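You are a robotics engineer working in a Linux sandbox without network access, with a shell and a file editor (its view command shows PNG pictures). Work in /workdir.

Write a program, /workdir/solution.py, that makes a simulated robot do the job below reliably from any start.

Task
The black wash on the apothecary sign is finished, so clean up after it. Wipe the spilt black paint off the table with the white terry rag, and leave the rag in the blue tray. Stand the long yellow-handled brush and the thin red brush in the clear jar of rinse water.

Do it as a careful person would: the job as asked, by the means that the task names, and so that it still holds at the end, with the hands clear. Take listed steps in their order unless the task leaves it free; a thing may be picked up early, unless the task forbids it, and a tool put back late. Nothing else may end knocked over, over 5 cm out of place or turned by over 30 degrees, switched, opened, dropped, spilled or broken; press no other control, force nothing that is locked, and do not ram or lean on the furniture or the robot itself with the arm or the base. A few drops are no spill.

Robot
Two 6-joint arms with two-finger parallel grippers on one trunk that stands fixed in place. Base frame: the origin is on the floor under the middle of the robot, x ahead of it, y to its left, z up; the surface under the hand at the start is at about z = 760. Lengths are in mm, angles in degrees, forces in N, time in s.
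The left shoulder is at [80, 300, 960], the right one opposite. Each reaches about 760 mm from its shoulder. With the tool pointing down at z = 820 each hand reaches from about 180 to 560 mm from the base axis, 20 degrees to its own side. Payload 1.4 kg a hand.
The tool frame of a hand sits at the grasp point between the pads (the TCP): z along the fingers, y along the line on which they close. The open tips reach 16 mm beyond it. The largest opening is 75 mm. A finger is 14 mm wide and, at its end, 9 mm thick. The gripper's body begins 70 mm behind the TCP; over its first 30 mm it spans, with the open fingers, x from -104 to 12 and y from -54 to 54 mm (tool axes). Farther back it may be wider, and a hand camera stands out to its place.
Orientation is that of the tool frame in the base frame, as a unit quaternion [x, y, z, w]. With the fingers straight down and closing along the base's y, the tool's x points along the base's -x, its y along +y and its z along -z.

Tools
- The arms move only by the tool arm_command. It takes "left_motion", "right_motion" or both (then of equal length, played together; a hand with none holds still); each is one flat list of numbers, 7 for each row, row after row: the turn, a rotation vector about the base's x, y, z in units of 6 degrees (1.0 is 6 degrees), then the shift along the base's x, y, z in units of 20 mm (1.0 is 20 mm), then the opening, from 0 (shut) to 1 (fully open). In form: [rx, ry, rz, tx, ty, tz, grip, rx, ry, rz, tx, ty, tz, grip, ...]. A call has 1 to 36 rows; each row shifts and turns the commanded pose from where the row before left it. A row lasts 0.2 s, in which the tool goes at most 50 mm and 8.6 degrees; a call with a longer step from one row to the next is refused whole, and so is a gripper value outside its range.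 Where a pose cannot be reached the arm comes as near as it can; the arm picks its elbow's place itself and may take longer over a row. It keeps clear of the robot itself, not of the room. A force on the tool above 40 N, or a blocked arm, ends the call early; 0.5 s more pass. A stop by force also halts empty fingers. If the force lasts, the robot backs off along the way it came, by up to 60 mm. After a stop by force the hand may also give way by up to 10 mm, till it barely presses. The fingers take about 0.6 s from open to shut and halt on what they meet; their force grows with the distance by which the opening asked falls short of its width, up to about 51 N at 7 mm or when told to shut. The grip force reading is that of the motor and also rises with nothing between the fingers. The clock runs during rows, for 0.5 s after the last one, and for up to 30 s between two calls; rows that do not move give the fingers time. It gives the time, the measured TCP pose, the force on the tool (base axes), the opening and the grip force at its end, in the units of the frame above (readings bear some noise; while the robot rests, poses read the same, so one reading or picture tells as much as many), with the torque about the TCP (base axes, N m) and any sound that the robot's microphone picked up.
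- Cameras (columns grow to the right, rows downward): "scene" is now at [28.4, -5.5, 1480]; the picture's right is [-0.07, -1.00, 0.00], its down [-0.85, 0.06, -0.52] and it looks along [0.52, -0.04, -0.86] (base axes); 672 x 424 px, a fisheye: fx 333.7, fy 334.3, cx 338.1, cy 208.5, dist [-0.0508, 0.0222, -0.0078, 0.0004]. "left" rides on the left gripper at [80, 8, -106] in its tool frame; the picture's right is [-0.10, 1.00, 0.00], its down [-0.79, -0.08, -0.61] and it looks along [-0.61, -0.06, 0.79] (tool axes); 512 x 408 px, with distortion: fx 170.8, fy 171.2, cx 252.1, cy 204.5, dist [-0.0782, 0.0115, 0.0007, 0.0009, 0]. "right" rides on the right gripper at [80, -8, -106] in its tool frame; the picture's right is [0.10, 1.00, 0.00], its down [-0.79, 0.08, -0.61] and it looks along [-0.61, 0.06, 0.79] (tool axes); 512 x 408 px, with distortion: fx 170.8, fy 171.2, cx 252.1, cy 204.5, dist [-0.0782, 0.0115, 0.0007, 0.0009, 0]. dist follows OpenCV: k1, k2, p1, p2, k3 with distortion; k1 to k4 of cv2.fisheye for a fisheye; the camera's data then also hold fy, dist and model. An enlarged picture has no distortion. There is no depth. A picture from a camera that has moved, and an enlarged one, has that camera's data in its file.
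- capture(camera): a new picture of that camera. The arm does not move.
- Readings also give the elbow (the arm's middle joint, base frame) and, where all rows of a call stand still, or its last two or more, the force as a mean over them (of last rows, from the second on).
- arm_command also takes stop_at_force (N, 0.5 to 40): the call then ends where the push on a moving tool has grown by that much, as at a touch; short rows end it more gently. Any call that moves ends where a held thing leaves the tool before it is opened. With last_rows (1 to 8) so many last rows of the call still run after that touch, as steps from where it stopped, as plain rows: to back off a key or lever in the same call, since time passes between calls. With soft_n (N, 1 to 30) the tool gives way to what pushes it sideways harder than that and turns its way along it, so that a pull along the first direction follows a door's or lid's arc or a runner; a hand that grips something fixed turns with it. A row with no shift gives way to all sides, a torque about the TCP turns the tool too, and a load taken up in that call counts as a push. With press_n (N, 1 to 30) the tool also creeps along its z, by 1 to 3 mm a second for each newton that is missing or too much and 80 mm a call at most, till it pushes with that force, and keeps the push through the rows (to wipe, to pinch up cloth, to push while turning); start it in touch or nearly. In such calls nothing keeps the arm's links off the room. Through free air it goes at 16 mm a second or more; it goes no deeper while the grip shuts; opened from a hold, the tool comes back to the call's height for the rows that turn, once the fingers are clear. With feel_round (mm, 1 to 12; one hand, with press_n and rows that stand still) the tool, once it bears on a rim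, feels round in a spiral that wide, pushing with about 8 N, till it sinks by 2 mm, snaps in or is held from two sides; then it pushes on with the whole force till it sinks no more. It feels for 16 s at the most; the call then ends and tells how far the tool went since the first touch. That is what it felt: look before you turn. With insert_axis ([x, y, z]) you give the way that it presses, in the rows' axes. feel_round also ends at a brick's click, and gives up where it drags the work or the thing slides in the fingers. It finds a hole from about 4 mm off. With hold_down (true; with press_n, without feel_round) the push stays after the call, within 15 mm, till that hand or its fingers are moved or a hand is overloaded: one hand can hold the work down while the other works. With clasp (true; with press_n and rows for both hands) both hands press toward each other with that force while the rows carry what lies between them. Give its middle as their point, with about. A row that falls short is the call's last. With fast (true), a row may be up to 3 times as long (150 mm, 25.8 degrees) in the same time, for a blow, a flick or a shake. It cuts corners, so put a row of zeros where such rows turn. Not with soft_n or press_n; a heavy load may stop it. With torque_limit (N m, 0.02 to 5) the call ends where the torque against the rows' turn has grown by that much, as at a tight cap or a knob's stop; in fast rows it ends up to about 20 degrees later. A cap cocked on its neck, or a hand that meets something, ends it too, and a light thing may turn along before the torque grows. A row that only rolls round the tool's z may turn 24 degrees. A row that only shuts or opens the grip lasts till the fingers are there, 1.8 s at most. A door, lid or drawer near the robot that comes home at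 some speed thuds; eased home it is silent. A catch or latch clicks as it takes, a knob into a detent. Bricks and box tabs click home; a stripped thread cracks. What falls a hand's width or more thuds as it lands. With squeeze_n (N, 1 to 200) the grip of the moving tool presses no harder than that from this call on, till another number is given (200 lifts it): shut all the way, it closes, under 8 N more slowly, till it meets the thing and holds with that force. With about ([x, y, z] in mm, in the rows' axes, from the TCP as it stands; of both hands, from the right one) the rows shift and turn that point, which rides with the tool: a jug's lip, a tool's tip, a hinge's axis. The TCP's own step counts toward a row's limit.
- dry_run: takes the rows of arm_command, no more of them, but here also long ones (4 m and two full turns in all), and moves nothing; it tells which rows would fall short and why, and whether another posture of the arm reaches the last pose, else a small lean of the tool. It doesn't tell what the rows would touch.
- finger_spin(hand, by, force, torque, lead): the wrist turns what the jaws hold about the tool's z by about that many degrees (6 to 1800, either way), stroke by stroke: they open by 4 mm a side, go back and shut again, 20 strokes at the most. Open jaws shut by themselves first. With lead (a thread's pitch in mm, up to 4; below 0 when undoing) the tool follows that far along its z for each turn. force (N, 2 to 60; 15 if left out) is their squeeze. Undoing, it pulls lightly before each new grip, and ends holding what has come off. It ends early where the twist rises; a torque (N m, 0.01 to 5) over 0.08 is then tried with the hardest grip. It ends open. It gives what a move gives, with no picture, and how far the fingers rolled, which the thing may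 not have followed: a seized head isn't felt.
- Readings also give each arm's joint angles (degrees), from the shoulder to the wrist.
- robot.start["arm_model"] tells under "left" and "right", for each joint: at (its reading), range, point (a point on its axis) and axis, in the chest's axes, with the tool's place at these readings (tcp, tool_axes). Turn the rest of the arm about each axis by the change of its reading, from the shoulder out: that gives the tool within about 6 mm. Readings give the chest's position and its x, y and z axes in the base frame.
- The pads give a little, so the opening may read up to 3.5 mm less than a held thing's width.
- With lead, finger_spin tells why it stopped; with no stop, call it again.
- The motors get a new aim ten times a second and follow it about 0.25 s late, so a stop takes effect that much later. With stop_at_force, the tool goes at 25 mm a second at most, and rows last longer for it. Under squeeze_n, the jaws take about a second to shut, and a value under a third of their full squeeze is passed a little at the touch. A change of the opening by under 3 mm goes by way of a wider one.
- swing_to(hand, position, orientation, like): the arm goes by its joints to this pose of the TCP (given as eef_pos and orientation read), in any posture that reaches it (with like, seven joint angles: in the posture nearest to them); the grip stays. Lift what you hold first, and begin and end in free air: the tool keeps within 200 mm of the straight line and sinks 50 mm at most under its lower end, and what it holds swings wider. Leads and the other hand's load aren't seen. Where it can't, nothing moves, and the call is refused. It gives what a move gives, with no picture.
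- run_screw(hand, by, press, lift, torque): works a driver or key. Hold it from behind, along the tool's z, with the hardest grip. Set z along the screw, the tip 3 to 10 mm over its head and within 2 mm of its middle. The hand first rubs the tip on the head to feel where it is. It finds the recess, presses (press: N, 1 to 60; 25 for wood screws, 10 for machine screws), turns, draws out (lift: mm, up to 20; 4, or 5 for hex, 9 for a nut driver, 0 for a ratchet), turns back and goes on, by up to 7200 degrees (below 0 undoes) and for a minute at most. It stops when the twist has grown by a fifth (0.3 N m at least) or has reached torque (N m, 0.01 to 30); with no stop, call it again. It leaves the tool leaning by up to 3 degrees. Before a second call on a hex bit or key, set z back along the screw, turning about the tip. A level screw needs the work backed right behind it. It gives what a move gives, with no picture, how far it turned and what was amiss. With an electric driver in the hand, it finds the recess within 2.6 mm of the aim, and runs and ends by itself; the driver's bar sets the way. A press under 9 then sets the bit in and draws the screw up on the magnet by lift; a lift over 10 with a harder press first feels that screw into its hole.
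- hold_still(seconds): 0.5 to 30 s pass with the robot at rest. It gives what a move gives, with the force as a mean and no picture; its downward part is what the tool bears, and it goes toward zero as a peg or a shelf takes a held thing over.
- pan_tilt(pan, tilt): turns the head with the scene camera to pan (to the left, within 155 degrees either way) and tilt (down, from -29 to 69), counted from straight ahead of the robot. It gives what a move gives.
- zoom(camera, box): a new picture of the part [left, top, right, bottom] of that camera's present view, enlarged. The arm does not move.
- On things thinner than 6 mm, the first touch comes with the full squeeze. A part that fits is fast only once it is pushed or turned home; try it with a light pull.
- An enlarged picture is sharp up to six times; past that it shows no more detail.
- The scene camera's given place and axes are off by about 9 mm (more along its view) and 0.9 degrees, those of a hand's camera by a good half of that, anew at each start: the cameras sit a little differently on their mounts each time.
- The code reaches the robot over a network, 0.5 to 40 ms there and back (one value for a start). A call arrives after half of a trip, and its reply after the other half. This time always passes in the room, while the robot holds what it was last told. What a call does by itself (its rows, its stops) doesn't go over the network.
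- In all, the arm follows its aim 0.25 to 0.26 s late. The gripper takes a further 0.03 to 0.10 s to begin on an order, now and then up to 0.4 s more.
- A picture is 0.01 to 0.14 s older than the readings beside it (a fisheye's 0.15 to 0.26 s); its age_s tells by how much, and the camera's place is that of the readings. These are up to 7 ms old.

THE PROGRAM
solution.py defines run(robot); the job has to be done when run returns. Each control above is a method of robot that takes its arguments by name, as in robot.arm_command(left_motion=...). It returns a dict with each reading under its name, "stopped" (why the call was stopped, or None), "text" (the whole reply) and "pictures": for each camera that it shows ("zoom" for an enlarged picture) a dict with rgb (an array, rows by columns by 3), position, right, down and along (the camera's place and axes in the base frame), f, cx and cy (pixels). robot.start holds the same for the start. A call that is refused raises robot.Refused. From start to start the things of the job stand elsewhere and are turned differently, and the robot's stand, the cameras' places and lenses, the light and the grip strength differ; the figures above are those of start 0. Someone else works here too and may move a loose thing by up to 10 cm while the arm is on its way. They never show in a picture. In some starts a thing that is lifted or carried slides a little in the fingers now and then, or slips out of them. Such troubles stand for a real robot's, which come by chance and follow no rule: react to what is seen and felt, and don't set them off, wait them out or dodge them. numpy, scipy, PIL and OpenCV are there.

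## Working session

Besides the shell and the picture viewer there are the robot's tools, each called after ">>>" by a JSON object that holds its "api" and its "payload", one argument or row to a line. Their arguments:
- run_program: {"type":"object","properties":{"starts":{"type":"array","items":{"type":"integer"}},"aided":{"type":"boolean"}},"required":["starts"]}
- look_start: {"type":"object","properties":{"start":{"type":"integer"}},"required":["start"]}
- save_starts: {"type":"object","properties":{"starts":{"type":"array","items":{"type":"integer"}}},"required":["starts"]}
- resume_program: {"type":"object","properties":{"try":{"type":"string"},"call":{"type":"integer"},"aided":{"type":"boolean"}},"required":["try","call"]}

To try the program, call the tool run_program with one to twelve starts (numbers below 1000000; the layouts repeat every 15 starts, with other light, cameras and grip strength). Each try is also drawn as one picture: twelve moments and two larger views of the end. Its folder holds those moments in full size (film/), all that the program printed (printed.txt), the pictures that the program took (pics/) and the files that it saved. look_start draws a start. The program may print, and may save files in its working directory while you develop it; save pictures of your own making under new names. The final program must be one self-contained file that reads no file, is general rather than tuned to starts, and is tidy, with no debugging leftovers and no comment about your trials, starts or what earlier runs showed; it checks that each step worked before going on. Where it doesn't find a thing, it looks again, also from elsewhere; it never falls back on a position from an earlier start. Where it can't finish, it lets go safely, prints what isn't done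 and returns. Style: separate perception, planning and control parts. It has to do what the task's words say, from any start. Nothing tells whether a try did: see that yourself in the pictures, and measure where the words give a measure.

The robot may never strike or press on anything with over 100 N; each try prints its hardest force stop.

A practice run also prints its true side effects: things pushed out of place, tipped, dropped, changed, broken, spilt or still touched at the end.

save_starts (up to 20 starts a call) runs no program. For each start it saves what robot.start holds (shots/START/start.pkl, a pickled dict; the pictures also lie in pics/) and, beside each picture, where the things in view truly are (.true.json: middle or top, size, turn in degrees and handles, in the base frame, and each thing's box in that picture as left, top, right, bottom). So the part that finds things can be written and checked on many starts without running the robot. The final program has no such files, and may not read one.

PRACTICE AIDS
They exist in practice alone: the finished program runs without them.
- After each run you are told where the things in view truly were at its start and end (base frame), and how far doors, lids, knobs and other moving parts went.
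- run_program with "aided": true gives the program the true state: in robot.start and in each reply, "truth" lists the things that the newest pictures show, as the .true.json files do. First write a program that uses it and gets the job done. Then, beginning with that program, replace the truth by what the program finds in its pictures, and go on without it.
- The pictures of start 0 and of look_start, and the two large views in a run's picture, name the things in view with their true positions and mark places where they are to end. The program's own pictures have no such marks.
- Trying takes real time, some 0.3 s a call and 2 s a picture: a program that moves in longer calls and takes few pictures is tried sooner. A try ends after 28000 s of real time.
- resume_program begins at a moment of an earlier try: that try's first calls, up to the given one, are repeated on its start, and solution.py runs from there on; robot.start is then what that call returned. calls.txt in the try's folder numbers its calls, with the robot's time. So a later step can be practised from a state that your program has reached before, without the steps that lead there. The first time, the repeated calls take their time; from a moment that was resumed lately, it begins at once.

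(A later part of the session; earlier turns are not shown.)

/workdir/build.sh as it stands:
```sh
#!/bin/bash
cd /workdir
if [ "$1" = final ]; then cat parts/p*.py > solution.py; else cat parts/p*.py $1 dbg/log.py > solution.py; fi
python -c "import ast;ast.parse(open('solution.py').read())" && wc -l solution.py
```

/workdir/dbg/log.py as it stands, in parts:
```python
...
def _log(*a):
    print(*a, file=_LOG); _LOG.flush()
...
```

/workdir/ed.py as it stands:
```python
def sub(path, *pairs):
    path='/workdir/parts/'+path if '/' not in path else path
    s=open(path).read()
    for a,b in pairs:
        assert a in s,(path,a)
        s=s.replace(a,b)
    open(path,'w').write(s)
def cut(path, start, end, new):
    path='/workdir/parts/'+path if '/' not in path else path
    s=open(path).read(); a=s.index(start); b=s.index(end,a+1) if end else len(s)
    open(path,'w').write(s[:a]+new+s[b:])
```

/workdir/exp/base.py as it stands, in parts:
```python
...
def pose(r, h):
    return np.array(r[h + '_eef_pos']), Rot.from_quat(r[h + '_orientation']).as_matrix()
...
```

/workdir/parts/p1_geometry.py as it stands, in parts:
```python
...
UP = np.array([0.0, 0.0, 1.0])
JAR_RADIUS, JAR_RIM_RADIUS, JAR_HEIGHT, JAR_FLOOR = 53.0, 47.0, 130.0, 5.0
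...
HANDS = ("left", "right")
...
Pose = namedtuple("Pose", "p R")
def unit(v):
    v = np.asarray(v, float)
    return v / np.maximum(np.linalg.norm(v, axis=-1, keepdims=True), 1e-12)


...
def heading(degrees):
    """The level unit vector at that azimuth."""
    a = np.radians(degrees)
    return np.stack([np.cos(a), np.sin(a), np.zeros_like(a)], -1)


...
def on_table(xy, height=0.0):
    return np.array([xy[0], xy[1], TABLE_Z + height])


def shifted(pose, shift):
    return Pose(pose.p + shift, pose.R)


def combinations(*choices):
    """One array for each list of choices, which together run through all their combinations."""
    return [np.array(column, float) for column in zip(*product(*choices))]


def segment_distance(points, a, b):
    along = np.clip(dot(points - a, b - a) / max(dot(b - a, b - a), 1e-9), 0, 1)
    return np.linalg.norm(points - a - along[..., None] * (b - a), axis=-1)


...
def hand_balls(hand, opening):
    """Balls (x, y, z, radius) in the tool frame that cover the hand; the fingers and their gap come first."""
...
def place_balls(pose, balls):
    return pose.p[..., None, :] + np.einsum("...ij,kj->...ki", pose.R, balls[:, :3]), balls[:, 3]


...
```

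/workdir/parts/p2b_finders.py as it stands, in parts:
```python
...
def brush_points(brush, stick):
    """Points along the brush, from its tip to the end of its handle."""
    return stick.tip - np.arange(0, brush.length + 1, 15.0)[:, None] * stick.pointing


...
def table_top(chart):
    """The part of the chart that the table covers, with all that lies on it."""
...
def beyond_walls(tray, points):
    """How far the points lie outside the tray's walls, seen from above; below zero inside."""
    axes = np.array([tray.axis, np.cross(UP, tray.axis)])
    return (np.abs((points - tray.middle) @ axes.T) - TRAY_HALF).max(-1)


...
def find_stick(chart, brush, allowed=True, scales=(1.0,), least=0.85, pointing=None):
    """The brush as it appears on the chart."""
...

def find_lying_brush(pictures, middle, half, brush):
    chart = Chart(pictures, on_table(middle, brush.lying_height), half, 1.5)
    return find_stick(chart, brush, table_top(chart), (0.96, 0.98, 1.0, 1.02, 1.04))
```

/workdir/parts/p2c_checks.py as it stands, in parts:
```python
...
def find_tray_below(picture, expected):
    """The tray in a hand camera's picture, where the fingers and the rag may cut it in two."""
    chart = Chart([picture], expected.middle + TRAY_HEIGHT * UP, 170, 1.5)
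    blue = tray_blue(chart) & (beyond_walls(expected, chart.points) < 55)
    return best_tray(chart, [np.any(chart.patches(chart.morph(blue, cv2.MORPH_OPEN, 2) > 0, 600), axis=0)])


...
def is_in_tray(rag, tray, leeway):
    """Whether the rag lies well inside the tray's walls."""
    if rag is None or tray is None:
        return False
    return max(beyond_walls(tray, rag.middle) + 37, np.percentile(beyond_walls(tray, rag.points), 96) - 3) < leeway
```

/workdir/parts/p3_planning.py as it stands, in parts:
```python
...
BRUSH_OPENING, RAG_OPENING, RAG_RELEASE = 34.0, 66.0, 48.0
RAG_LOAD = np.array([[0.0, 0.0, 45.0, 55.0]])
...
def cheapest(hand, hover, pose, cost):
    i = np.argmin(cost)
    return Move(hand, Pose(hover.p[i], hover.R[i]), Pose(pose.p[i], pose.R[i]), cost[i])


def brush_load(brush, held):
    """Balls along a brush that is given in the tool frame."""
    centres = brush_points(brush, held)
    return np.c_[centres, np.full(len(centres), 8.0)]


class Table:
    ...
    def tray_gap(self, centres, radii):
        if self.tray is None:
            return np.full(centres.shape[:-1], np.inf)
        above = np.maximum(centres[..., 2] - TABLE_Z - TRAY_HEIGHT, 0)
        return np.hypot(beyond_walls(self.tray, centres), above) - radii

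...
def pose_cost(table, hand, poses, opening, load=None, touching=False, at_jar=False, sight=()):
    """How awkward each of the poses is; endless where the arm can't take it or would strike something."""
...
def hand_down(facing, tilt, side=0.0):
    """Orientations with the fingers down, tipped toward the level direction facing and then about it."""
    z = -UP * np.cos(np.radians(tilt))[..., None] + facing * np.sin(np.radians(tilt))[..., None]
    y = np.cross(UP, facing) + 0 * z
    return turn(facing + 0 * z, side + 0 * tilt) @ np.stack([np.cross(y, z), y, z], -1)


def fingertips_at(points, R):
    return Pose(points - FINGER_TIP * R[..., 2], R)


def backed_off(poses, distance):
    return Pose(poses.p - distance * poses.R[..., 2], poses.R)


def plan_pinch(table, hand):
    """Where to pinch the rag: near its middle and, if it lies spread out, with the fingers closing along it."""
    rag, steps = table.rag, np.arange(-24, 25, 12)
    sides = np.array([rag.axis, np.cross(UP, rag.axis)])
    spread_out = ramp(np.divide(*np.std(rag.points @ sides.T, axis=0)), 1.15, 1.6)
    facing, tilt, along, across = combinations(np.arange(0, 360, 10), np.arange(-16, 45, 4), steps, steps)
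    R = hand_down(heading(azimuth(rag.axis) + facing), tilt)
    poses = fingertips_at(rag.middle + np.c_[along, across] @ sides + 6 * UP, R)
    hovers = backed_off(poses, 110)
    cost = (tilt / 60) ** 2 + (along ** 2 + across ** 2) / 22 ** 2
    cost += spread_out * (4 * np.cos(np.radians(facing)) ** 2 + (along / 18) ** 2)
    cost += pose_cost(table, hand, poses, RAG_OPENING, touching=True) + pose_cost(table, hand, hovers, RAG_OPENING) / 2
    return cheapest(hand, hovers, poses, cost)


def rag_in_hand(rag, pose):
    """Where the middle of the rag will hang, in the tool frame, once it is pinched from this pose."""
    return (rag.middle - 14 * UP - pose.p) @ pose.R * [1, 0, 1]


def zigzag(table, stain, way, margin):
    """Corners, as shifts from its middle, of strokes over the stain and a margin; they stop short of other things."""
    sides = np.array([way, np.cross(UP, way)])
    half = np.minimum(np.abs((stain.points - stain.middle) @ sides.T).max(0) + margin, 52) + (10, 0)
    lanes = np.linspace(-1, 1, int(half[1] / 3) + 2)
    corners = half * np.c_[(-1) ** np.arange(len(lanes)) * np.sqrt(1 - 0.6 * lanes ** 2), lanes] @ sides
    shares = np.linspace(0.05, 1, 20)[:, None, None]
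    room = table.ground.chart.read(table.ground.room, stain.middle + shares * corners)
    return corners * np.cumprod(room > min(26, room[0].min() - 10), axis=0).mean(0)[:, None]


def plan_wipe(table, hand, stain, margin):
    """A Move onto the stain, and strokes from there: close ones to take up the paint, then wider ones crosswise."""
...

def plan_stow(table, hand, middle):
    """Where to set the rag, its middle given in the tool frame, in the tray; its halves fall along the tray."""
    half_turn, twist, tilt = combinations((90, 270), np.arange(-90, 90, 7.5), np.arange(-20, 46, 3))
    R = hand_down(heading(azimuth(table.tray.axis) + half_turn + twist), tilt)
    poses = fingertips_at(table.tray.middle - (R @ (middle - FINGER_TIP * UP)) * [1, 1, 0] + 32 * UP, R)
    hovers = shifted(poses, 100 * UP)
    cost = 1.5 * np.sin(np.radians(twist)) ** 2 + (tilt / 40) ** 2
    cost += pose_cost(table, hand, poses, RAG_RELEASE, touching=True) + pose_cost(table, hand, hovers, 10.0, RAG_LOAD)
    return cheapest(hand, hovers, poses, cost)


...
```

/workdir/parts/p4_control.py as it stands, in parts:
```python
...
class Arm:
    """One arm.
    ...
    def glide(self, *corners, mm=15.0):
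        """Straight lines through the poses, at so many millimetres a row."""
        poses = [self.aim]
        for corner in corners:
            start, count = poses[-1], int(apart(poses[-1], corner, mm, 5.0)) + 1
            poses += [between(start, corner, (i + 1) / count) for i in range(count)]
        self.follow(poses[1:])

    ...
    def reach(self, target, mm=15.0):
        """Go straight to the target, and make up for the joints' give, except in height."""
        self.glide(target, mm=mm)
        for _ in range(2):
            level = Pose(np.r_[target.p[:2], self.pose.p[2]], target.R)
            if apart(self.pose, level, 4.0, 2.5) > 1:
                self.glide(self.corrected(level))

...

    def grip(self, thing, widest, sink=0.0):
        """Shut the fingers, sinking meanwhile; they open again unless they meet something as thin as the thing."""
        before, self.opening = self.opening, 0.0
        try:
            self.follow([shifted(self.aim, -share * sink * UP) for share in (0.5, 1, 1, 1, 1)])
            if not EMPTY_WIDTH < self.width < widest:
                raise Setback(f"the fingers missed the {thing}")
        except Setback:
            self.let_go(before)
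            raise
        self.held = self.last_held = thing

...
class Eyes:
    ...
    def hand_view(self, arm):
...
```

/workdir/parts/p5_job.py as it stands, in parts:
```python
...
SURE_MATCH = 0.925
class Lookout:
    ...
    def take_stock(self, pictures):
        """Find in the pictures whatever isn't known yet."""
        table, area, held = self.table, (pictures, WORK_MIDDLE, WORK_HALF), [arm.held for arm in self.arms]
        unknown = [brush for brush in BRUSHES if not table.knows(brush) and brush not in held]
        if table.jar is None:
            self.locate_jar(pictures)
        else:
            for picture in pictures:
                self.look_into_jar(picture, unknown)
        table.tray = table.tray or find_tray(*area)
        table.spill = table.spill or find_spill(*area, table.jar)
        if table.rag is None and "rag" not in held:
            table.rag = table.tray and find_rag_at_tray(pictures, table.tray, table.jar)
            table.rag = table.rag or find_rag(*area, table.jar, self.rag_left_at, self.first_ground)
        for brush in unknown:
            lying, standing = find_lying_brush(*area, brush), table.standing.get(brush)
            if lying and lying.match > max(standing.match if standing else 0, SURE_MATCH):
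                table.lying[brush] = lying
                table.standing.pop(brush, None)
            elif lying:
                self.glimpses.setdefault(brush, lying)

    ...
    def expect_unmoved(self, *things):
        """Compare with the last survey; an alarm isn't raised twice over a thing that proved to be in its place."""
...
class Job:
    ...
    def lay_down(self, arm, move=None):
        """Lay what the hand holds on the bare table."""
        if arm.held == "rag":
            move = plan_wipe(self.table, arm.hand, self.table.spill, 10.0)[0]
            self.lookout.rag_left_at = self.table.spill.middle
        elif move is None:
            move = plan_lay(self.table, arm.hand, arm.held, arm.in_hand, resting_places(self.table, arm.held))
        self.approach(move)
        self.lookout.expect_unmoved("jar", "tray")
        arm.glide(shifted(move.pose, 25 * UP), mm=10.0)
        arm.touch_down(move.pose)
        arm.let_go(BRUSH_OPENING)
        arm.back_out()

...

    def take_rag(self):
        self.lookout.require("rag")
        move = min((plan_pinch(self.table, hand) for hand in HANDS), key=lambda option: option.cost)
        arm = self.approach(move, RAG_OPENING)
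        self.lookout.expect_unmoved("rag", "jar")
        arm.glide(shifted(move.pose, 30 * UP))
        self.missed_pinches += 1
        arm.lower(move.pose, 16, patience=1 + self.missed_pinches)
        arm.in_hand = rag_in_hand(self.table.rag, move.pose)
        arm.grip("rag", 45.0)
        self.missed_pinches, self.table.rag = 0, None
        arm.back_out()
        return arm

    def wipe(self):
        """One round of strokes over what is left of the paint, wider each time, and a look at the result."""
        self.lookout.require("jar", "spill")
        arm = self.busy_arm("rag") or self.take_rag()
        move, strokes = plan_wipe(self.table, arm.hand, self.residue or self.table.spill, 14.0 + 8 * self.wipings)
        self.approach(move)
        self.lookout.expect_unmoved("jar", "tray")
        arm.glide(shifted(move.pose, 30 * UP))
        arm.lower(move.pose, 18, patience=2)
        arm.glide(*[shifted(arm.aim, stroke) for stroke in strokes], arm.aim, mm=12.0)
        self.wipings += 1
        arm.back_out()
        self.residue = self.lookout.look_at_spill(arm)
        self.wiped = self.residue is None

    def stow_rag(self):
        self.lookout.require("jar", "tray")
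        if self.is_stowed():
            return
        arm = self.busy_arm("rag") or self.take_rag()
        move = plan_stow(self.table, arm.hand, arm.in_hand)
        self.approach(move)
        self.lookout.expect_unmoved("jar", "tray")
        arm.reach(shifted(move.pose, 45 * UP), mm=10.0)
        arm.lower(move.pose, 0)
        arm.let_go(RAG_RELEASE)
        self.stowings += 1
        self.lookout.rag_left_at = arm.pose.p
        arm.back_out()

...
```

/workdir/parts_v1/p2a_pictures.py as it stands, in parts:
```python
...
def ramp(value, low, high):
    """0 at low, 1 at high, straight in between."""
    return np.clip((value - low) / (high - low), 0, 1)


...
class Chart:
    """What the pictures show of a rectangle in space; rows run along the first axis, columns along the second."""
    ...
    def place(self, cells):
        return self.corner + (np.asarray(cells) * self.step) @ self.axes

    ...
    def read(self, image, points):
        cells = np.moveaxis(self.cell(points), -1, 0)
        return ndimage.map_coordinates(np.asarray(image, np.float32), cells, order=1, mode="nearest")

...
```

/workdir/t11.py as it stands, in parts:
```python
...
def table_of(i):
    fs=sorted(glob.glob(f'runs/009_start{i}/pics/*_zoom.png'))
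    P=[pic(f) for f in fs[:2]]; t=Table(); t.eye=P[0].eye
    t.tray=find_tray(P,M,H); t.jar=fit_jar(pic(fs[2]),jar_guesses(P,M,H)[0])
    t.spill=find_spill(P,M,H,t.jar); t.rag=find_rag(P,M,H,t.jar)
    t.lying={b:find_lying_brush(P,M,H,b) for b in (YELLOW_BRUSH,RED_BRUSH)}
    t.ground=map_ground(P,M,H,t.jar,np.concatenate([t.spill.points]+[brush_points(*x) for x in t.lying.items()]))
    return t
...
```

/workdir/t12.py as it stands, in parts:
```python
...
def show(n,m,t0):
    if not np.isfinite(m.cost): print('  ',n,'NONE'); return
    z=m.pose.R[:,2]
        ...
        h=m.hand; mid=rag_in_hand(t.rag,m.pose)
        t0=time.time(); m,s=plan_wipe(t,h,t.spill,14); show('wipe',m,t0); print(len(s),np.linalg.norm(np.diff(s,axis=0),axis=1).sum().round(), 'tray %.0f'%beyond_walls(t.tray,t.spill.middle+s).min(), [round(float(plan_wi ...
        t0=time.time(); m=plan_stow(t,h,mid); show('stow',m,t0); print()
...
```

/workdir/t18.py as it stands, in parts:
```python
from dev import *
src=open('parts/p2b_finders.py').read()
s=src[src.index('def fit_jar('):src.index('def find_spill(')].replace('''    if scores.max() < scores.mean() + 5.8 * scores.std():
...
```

View /workdir/view/a.png

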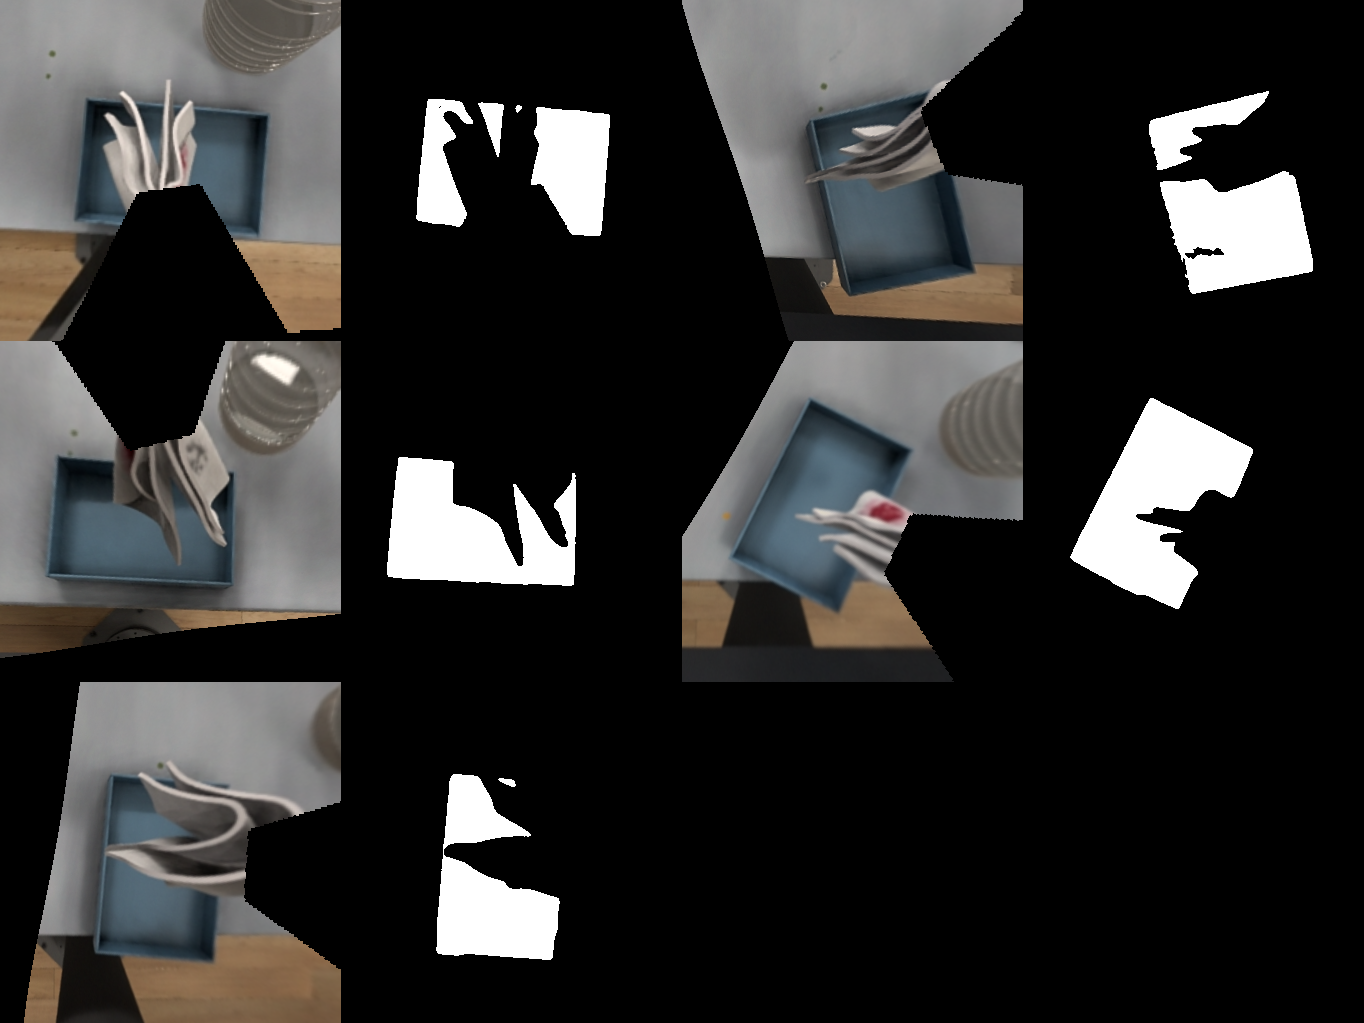

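```bash
cd /workdir && python - <<'EOF'
from ed import *
cut('parts/p3_planning.py','def zigzag(','def plan_stow(','''def plan_wipe(table, hand):
    """A Move that sets the rag on the middle of the spill, with room for strokes all round."""
    facing, tilt = combinations(np.arange(-180, 180, 10), np.arange(0, 46, 4))
    poses = fingertips_at(table.spill.middle + 10 * UP, hand_down(heading(facing), tilt))
    hovers = backed_off(shifted(poses, 30 * UP), 80)
    cost = (tilt / 50) ** 2 + pose_cost(table, hand, hovers, 10.0, RAG_LOAD) / 2
    for shift in 45 * heading(np.arange(0, 360, 45.0)):
        cost += pose_cost(table, hand, shifted(poses, shift), 10.0, RAG_LOAD, touching=True) / 4
    return cheapest(hand, hovers, poses, cost)


def plan_zigzag(table, stain, way, margin):
    """The corners of strokes over the stain and a margin round it; they stop short of other things."""
    sides = np.array([way, np.cross(UP, way)])
    half = np.minimum(np.abs((stain.points - stain.middle) @ sides.T).max(0) + margin, 50) + (6, 0)
    lanes = np.linspace(-1, 1, int(half[1] / 3.5) + 2)
    ends = half * np.c_[(-1) ** np.arange(len(lanes)) * np.sqrt(1 - 0.6 * lanes ** 2), lanes] @ sides
    points = stain.middle + np.linspace(0.05, 1, 20)[:, None, None] * ends
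    room = np.minimum(table.ground.chart.read(table.ground.room, points) + 15, table.tray_gap(points, 0))
    return stain.middle + ends * np.cumprod(room > min(40, room[0].min() - 8), axis=0).mean(0)[:, None]


def plan_strokes(table, stain, rounds_done):
    """Two zigzags, as shifts from the spill's middle: a close one to take up the paint, and a wider one across it.

    Paint left on one side of the spill shows that the hand works off to the other, so they move toward that side.
    """
    origin = table.spill.middle - min(0.3 + 0.4 * rounds_done, 1.4) * (stain.middle - table.spill.middle)
    margin = 14.0 + 4 * rounds_done
    return [plan_zigzag(table, stain, stain.axis, margin - 8) - origin,
            plan_zigzag(table, stain, np.cross(UP, stain.axis), margin) - origin]


''')
sub('parts/p3_planning.py',
("""    cost += pose_cost(table, hand, poses, RAG_OPENING, touching=True) + pose_cost(table, hand, hovers, RAG_OPENING) / 2
""","""    cost += 6 * ramp(table.tray_gap(*place_balls(poses, hand_balls(hand, RAG_OPENING))).min(1), 24, 4) ** 2
    cost += pose_cost(table, hand, poses, RAG_OPENING, touching=True) + pose_cost(table, hand, hovers, RAG_OPENING) / 2
"""),
("def brush_load(","""def displaced(move, shift):
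    return move._replace(hover=shifted(move.hover, shift), pose=shifted(move.pose, shift))


def brush_load("""))
sub('parts/p4_control.py',
("    def grip(self,","""    def rub(self, corners):
        \"\"\"Stroke to and fro, aiming past each corner by as much as the hand last trailed at that end.\"\"\"
        trails = [np.zeros(3), np.zeros(3)]
        for corner in corners:
            self.glide(shifted(corner, trails[-2]))
            trail = (self.aim.p - self.pose.p) * [1, 1, 0]
            trails.append(unit(trail) * min(np.linalg.norm(trail), 40))

    def grip(self,"""))
sub('parts/p5_job.py',
("plan_wipe(self.table, arm.hand, self.table.spill, 10.0)[0]","plan_wipe(self.table, arm.hand)"),
("""        move, strokes = plan_wipe(self.table, arm.hand, self.residue or self.table.spill, 14.0 + 8 * self.wipings)
""","""        move = plan_wipe(self.table, arm.hand)
"""),
("""        arm.glide(*[shifted(arm.aim, stroke) for stroke in strokes], arm.aim, mm=12.0)
        self.wipings += 1
""","""        pressed = Pose(np.r_[move.pose.p[:2], arm.aim.p[2]], arm.aim.R)
        for zigzag in plan_strokes(self.table, self.residue or self.table.spill, self.wipings):
            arm.rub([shifted(pressed, corner) for corner in zigzag])
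        arm.glide(pressed)
        self.wipings += 1
"""),
("""        self.lookout.expect_unmoved("rag", "jar")
""","""        self.lookout.expect_unmoved("rag", "jar")
        arm.in_hand = rag_in_hand(self.table.rag, move.pose)
        if self.table.tray_gap(self.table.rag.middle, 0) < 70:
            move = self.aligned_with_tray(arm, move)
"""),
("""        arm.in_hand = rag_in_hand(self.table.rag, move.pose)
        arm.grip(""","""        arm.grip("""),
("""        arm.reach(shifted(move.pose, 45 * UP), mm=10.0)
""","""        move = self.aligned_with_tray(arm, move)
        arm.reach(shifted(move.pose, 45 * UP), mm=10.0)
"""),
("""    def take_rag(self):""","""    def aligned_with_tray(self, arm, move):
        \"\"\"The move, shifted by as much as the hand's camera and the head's disagree on the tray's place.\"\"\"
        seen = find_tray_below(self.lookout.eyes.hand_view(arm), self.table.tray)
        if seen is not None:
            move = displaced(move, seen.middle - self.table.tray.middle)
            arm.way_out = move.hover
            arm.glide(move.hover)
        return move

    def take_rag(self):"""))
EOF
sed -n 250,345p runs/017_start38/log.txt | grep -E 'find_(lying|standing)|zoom|==' | cut -c1-200; cat t23.py
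```

```text
== survey
  #131 zoom {'camera': 'scene', 'box': [102, 92, 366, 356]}
  #132 zoom {'camera': 'scene', 'box': [309, 92, 573, 356]}
== locate_jar [., .]
  #133 zoom {'camera': 'scene', 'box': [380, 144, 490, 253]}
== look_into_jar . [yellow brush, red brush]
    find_standing_brush yellow brush -> Stick(tip [ 433. -270.  765.] dir [-44.1 -36.9 -81.8] az -140 scale 1.0 match 0.95)
    find_standing_brush red brush -> Stick(tip [ 439. -216.  765.] dir [-30.9  42.3 -85.2] az 126 scale 1.0 match 0.94)
    find_lying_brush yellow brush -> Stick(tip [ 437.3 -269.9  767. ] dir [-99.8  -5.9  -0. ] az -177 scale 1.04 match 0.90)
    find_lying_brush red brush -> Stick(tip [ 476.  -247.5  763. ] dir [-77.   63.8  -0. ] az 140 scale 1.04 match 0.94)
== put_in_jar red brush
== take_brush red brush NO_MOVE
== recover
  #135 zoom {'camera': 'scene', 'box': [102, 92, 366, 356]}
  #136 zoom {'camera': 'scene', 'box': [309, 92, 573, 356]}
== locate_jar [., .]
  #137 zoom {'camera': 'scene', 'box': [380, 144, 490, 253]}
== look_into_jar . [yellow brush, red brush]
    find_standing_brush yellow brush -> Stick(tip [ 433. -270.  765.] dir [-44.1 -36.9 -81.8] az -140 scale 1.0 match 0.95)
    find_standing_brush red brush -> Stick(tip [ 439. -216.  765.] dir [-30.9  42.3 -85.2] az 126 scale 1.0 match 0.94)
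== survey
  #139 zoom {'camera': 'scene', 'box': [102, 92, 366, 356]}
  #140 zoom {'camera': 'scene', 'box': [309, 92, 573, 356]}
== locate_jar [., .]
  #141 zoom {'camera': 'scene', 'box': [380, 144, 490, 253]}
== look_into_jar . [yellow brush, red brush]
    find_standing_brush yellow brush -> Stick(tip [ 433. -270.  765.] dir [-44.1 -36.9 -81.8] az -140 scale 1.0 match 0.95)
    find_standing_brush red brush -> Stick(tip [ 439. -216.  765.] dir [-30.9  42.3 -85.2] az 126 scale 1.0 match 0.94)
    find_lying_brush yellow brush -> Stick(tip [ 437.4 -269.9  767. ] dir [-99.8  -5.9  -0. ] az -177 scale 1.04 match 0.90)
    find_lying_brush red brush -> Stick(tip [ 476.  -247.5  763. ] dir [-77.   63.8  -0. ] az 140 scale 1.04 match 0.94)
== put_in_jar red brush
== take_brush red brush NO_MOVE
== recover
  #143 zoom {'camera': 'scene', 'box': [102, 92, 366, 356]}
  #144 zoom {'camera': 'scene', 'box': [309, 92, 573, 356]}
== locate_jar [., .]
  #145 zoom {'camera': 'scene', 'box': [380, 144, 490, 253]}
== look_into_jar . [yellow brush, red brush]
    find_standing_brush yellow brush -> Stick(tip [ 433. -270.  765.] dir [-44.1 -36.9 -81.8] az -140 scale 1.0 match 0.95)
    find_standing_brush red brush -> Stick(tip [ 439. -216.  765.] dir [-30.9  42.3 -85.2] az 126 scale 1.0 match 0.94)
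== survey
  #147 zoom {'camera': 'scene', 'box': [102, 92, 366, 356]}
  #148 zoom {'camera': 'scene', 'box': [309, 92, 573, 356]}
== locate_jar [., .]
  #149 zoom {'camera': 'scene', 'box': [380, 144, 490, 253]}
== look_into_jar . [yellow brush, red brush]
    find_standing_brush yellow brush -> Stick(tip [ 433. -270.  765.] dir [-44.1 -36.9 -81.8] az -140 scale 1.0 match 0.95)
    find_standing_brush red brush -> Stick(tip [ 439. -216.  765.] dir [-30.9  42.3 -85.2] az 126 scale 1.0 match 0.94)
    find_lying_brush yellow brush -> Stick(tip [ 437.4 -269.9  767. ] dir [-99.8  -5.9  -0. ] az -177 scale 1.04 match 0.90)
    find_lying_brush red brush -> Stick(tip [ 475.8 -247.3  763. ] dir [-77.   63.8  -0. ] az 140 scale 1.04 match 0.94)
== put_in_jar red brush
== take_brush red brush NO_MOVE
== recover
  #151 zoom {'camera': 'scene', 'box': [102, 92, 366, 356]}
  #152 zoom {'camera': 'scene', 'box': [309, 92, 573, 356]}
== locate_jar [., .]
  #153 zoom {'camera': 'scene', 'box': [380, 144, 490, 253]}
== look_into_jar . [yellow brush, red brush]
    find_standing_brush yellow brush -> Stick(tip [ 433. -270.  765.] dir [-44.1 -36.9 -81.8] az -140 scale 1.0 match 0.95)
    find_standing_brush red brush -> Stick(tip [ 439. -216.  765.] dir [-30.9  42.3 -85.2] az 126 scale 1.0 match 0.94)
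== survey
from dev import *
import re
def vec(s): return np.array(s.replace(',',' ').split(),float)
np.set_printoptions(precision=0, suppress=True, formatter={'float':lambda x:'%4.0f'%x})
for d in sorted(glob.glob('runs/01[3-9]_start*')):
    if d.endswith(('013_start1','015_start17')): continue
    L=open(d+'/log.txt').read()
    zs=sorted(glob.glob(d+'/pics/*_zoom.png'), key=lambda f:int(os.path.basename(f).split('_')[0]))[-3:-1]
    P=[pic(z) for z in zs]
    jar=vec(re.findall(r'fit_jar -> \[([^\]]*)\]',L)[-1])
    tray=find_tray(P,WORK_MIDDLE,WORK_HALF); rag=find_rag_at_tray(P,tray,jar)
    m=re.findall(r"truth terry rag \{'centre': \[([^\]]*)\], 'corners': (\[\[.*\]\]), 'top_z': ([\d.]+)",L)[-1]
    c=vec(m[0]); co=np.array(eval(m[1]))
    m2=re.findall(r"truth sorting tray \{'centre': \[([^\]]*)\], 'yaw': (\S+),",L)[-1]
    T=Tray(vec(m2[0]),heading(float(m2[1])))
    b=beyond_walls(tray,rag.points)
    print(d[5:].ljust(12),'true off',(c-T.middle)[:2],'seen-true',(rag.middle-tray.middle-(c-T.middle))[:2],'top',m[2],'corner out %3.0f'%beyond_walls(T,co).max(),'| share>0 %.2f >3 %.2f >6 %.2f max %3.0f'%(np.mean(b>0),np.mean(b>3),np.mean(b>6),np.percentile(b,99)),'mid %3.0f'%beyond_walls(tray,rag.middle))
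```

```bash
cd /workdir && python - <<'EOF'
from ed import *
cut('parts/p2b_finders.py','def find_lying_brush(',None,'''def find_lying_brush(pictures, middle, half, brush, jar):
    """The brush on the table; one that seems to lie right through the jar is rather standing in it."""
    chart = Chart(pictures, on_table(middle, brush.lying_height), half, 1.5)
    stick = find_stick(chart, brush, table_top(chart), (0.96, 0.98, 1.0, 1.02, 1.04))
    if stick and jar is not None and segment_distance(jar, *brush_points(brush, stick)[[0, -1]]) < JAR_RADIUS - 15:
        return None
    return stick


''')
sub('parts/p5_job.py',("find_lying_brush(*area, brush), table","find_lying_brush(*area, brush, table.jar), table"),
("max(standing.match if standing else 0, SURE_MATCH)","max(standing.match + 0.02 if standing else 0, SURE_MATCH)"))
sub('./t11.py',("find_lying_brush(P,M,H,b)","find_lying_brush(P,M,H,b,t.jar)"))
sub('./t12.py',("m,s=plan_wipe(t,h,t.spill,14); show('wipe',m,t0); print(len(s),np.linalg.norm(np.diff(s,axis=0),axis=1).sum().round(), 'tray %.0f'%beyond_walls(t.tray,t.spill.middle+s).min(), [round(float(plan_wipe(t,hh,t.spill,mm)[0].cost),1) for hh in HANDS for mm in (14,22,60)])","m=plan_wipe(t,h); s=np.concatenate(plan_strokes(t,t.spill,0)); show('wipe',m,t0); print(len(s),np.linalg.norm(np.diff(s,axis=0),axis=1).sum().round(), 'tray %.0f'%beyond_walls(t.tray,t.spill.middle+s).min())"))
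EOF
R=1 python t12.py 1 3 5 7 8 13 | grep -v 'at tray'; python t23.py; grep -n "tray_gap" parts/*
```

```text
1 jar [ 423. -305.  760.]
   pinch left cost 1.78 p [635. 131.] q [-17  68  48  33   7 -11] down 32 az -5 0.4s 
   wipe left cost 0.19 p [482.   1.] q [-36  57  65  40   9 -25] down 20 az -10 0.1s 26 1960.0 tray 50
   stow left cost 1.29 p [324. -41.] q [-59  41  89  49   2 101] down 2 az 20 0.0s 
3 jar [550.  33. 760.]
   pinch left cost 1.50 p [395. 520.] q [34 49 82 50  0 -8] down 0 az 0 0.6s 
   wipe left cost 0.00 p [377. 313.] q [  0  32 110  38   0  20] down 0 az 0 0.1s 26 1981.0 tray 50
   stow left cost 1.25 p [319. 117.] q [-29  25 116  39   1 -64] down 1 az 36 0.0s 
5 jar [ 395. -246.  760.]
   pinch left cost 1.32 p [655.  83.] q [-23  76  35  33  19 -24] down 40 az 7 0.2s 
   wipe left cost 1.35 p [501. -44.] q [-38  59  63  30  -1   2] down 28 az -40 0.0s 26 1812.0 tray 40
   stow left cost 1.50 p [349. -52.] q [ -43   46   82   52   -5 -101] down 5 az -123 0.0s 
7 jar [ 374. -266.  760.]
   pinch left cost 1.87 p [649.  84.] q [-22  75  35  36  11 -15] down 36 az -3 0.2s 
   wipe left cost 0.75 p [495. -45.] q [-39  58  65  29   4  -8] down 28 az -30 0.0s 26 1889.0 tray 41
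   stow left cost 1.59 p [332. -96.] q [-54  45  83  33 -10  26] down 22 az -83 0.0s 
8 jar [ 502. -265.  760.]
   pinch left cost 2.07 p [670.  89.] q [-20  76  36  29   4  -5] down 40 az -13 0.2s 
   wipe left cost 1.32 p [514. -42.] q [-36  58  66  25  -7  12] down 32 az -50 0.0s 26 1926.0 tray 40
   stow left cost 1.32 p [351. -51.] q [-52  49  74  50  -7  43] down 10 az -95 0.0s 
13 jar [ 477. -300.  760.]
   pinch left cost 1.66 p [639.  42.] q [-27  73  40  29  15 -18] down 40 az -3 0.2s 
   wipe left cost 0.52 p [490. -82.] q [-39  58  69  19 -12  17] down 36 az -60 0.0s 26 1950.0 tray 66
   stow left cost 1.87 p [ 318. -179.] q [-65  59  56  46  21 -46] down 28 az -15 0.0s 
013_start0   true off [  30   27] seen-true [   1   -4] top 810.0 corner out  -3 | share>0 0.00 >3 0.00 >6 0.00 max  -5 mid -45
013_start2   true off [  -6    2] seen-true [  -1    7] top 813.0 corner out  -5 | share>0 0.00 >3 0.00 >6 0.00 max -12 mid -53
013_start4   true off [  -3  -15] seen-true [   6   -5] top 809.0 corner out  -0 | share>0 0.01 >3 0.00 >6 0.00 max   1 mid -43
013_start5   true off [   0   13] seen-true [  -9   -1] top 812.0 corner out  -5 | share>0 0.00 >3 0.00 >6 0.00 max  -6 mid -49
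013_start6   true off [  10   -5] seen-true [  -6   -6] top 831.0 corner out -22 | share>0 0.00 >3 0.00 >6 0.00 max -17 mid -56
014_start1   true off [  -3   -3] seen-true [  -0    4] top 830.0 corner out  -5 | share>0 0.00 >3 0.00 >6 0.00 max -17 mid -57
014_start11  true off [  -1   23] seen-true [  -3    7] top 827.0 corner out  -5 | share>0 0.00 >3 0.00 >6 0.00 max  -8 mid -55
014_start13  true off [   3    4] seen-true [  -2    4] top 824.0 corner out  -1 | share>0 0.00 >3 0.00 >6 0.00 max  -4 mid -59
014_start14  true off [  -6   -7] seen-true [  -2   -6] top 813.0 corner out  -8 | share>0 0.00 >3 0.00 >6 0.00 max  -8 mid -60
014_start8   true off [  31   27] seen-true [   4   -1] top 814.0 corner out   8 | share>0 0.10 >3 0.06 >6 0.03 max   8 mid -32
014_start9   true off [   6   -2] seen-true [   4    0] top 823.0 corner out  -6 | share>0 0.00 >3 0.00 >6 0.00 max -14 mid -50
015_start15  true off [  53   39] seen-true [  -4   -5] top 814.0 corner out  19 | share>0 0.05 >3 0.01 >6 0.00 max   3 mid -35
015_start16  true off [ -28   28] seen-true [   1    3] top 835.0 corner out  -0 | share>0 0.00 >3 0.00 >6 0.00 max  -2 mid -40
015_start19  true off [ -20  -22] seen-true [  -5   -5] top 829.0 corner out  16 | share>0 0.15 >3 0.11 >6 0.08 max  16 mid -24
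015_start20  true off [  17   29] seen-true [   5   -2] top 818.0 corner out  22 | share>0 0.09 >3 0.08 >6 0.06 max  17 mid -29
015_start21  true off [   5   -2] seen-true [   0    1] top 830.0 corner out -14 | share>0 0.00 >3 0.00 >6 0.00 max -17 mid -55
015_start22  true off [  14   -1] seen-true [  -6   -1] top 819.0 corner out  -8 | share>0 0.00 >3 0.00 >6 0.00 max -11 mid -58
015_start23  true off [   1   13] seen-true [  -0   -1] top 845.0 corner out   9 | share>0 0.02 >3 0.01 >6 0.00 max   3 mid -48
016_start15  true off [  31   -4] seen-true [  -6    0] top 801.0 corner out  -4 | share>0 0.00 >3 0.00 >6 0.00 max  -6 mid -50
016_start16  true off [ -13   11] seen-true [   0    5] top 808.0 corner out  -3 | share>0 0.00 >3 0.00 >6 0.00 max  -6 mid -51
016_start19  true off [ -18    7] seen-true [  -3    5] top 806.0 corner out  -8 | share>0 0.00 >3 0.00 >6 0.00 max -11 mid -58
016_start20  true off [  -2   -7] seen-true [  -9    4] top 834.0 corner out -14 | share>0 0.00 >3 0.00 >6 0.00 max -13 mid -55
016_start24  true off [ -11   -1] seen-true [  -3   -3] top 820.0 corner out  -7 | share>0 0.00 >3 0.00 >6 0.00 max  -5 mid -46
016_start26  true off [  -1    0] seen-true [   1    4] top 804.0 corner out  -3 | share>0 0.00 >3 0.00 >6 0.00 max  -6 mid -60
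017_start15  true off [  14   32] seen-true [  -4   -6] top 803.0 corner out  -4 | share>0 0.00 >3 0.00 >6 0.00 max  -9 mid -57
017_start17  true off [   5  -25] seen-true [   2   -1] top 832.0 corner out  -4 | share>0 0.00 >3 0.00 >6 0.00 max -11 mid -53
017_start22  true off [   3    0] seen-true [  -8   -0] top 798.0 corner out -14 | share>0 0.00 >3 0.00 >6 0.00 max -18 mid -60
017_start27  true off [   9   22] seen-true [  -3    3] top 805.0 corner out   0 | share>0 0.02 >3 0.01 >6 0.00 max   2 mid -54
017_start35  true off [  -9   -1] seen-true [  -4    0] top 803.0 corner out  -4 | share>0 0.00 >3 0.00 >6 0.00 max  -8 mid -57
017_start38  true off [   5   -2] seen-true [  -4   -2] top 814.0 corner out  -3 | share>0 0.00 >3 0.00 >6 0.00 max  -4 mid -56
018_start11  true off [  -5   21] seen-true [  -1    4] top 822.0 corner out  -4 | share>0 0.00 >3 0.00 >6 0.00 max  -7 mid -53
018_start15  true off [  40   41] seen-true [  -3   -3] top 813.0 corner out   9 | share>0 0.10 >3 0.07 >6 0.03 max  10 mid -33
018_start17  true off [   3  -30] seen-true [   3   -3] top 823.0 corner out  -5 | share>0 0.00 >3 0.00 >6 0.00 max  -6 mid -54
018_start19  true off [ -11  -19] seen-true [   8   -5] top 825.0 corner out   3 | share>0 0.03 >3 0.01 >6 0.00 max   3 mid -37
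018_start8   true off [  42   11] seen-true [   1   -2] top 806.0 corner out  -2 | share>0 0.00 >3 0.00 >6 0.00 max  -5 mid -48
parts/p3_planning.py:68:    def tray_gap(self, centres, radii):
parts/p3_planning.py:120:    penalty += shortfall(table.tray_gap(centres, radii).min(1), 2, 20)
parts/p3_planning.py:215:    cost += 6 * ramp(table.tray_gap(*place_balls(poses, hand_balls(hand, RAG_OPENING))).min(1), 24, 4) ** 2
parts/p3_planning.py:243:    room = np.minimum(table.ground.chart.read(table.ground.room, points) + 15, table.tray_gap(points, 0))
parts/p5_job.py:245:        if self.table.tray_gap(self.table.rag.middle, 0) < 70:
```

```bash
cd /workdir && python - <<'EOF'
from ed import *
sub('parts/p2c_checks.py',("rag.middle) + 37, np.percentile(beyond_walls(tray, rag.points), 96) - 3)","rag.middle) + 32, np.percentile(beyond_walls(tray, rag.points), 92) - 3)"))
EOF
cat > dbg/ragonly.py <<'EOF'

_init = Job.__init__
def _i(self, robot):
    _init(self, robot); self.steps = self.steps[:2]
Job.__init__ = _i
_rub = Arm.rub
def _r(self, corners):
    g = self.glide; it = iter(corners)
    def gg(*a, **k):
        g(*a, **k); c = next(it); _log('STROKE', c.p[:2], 'miss', (self.pose.p - c.p))
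    self.glide = gg
    try: _rub(self, corners)
    finally: del self.glide
Arm.rub = _r
EOF
./build.sh dbg/ragonly.py
```

```text
1807 solution.py
```

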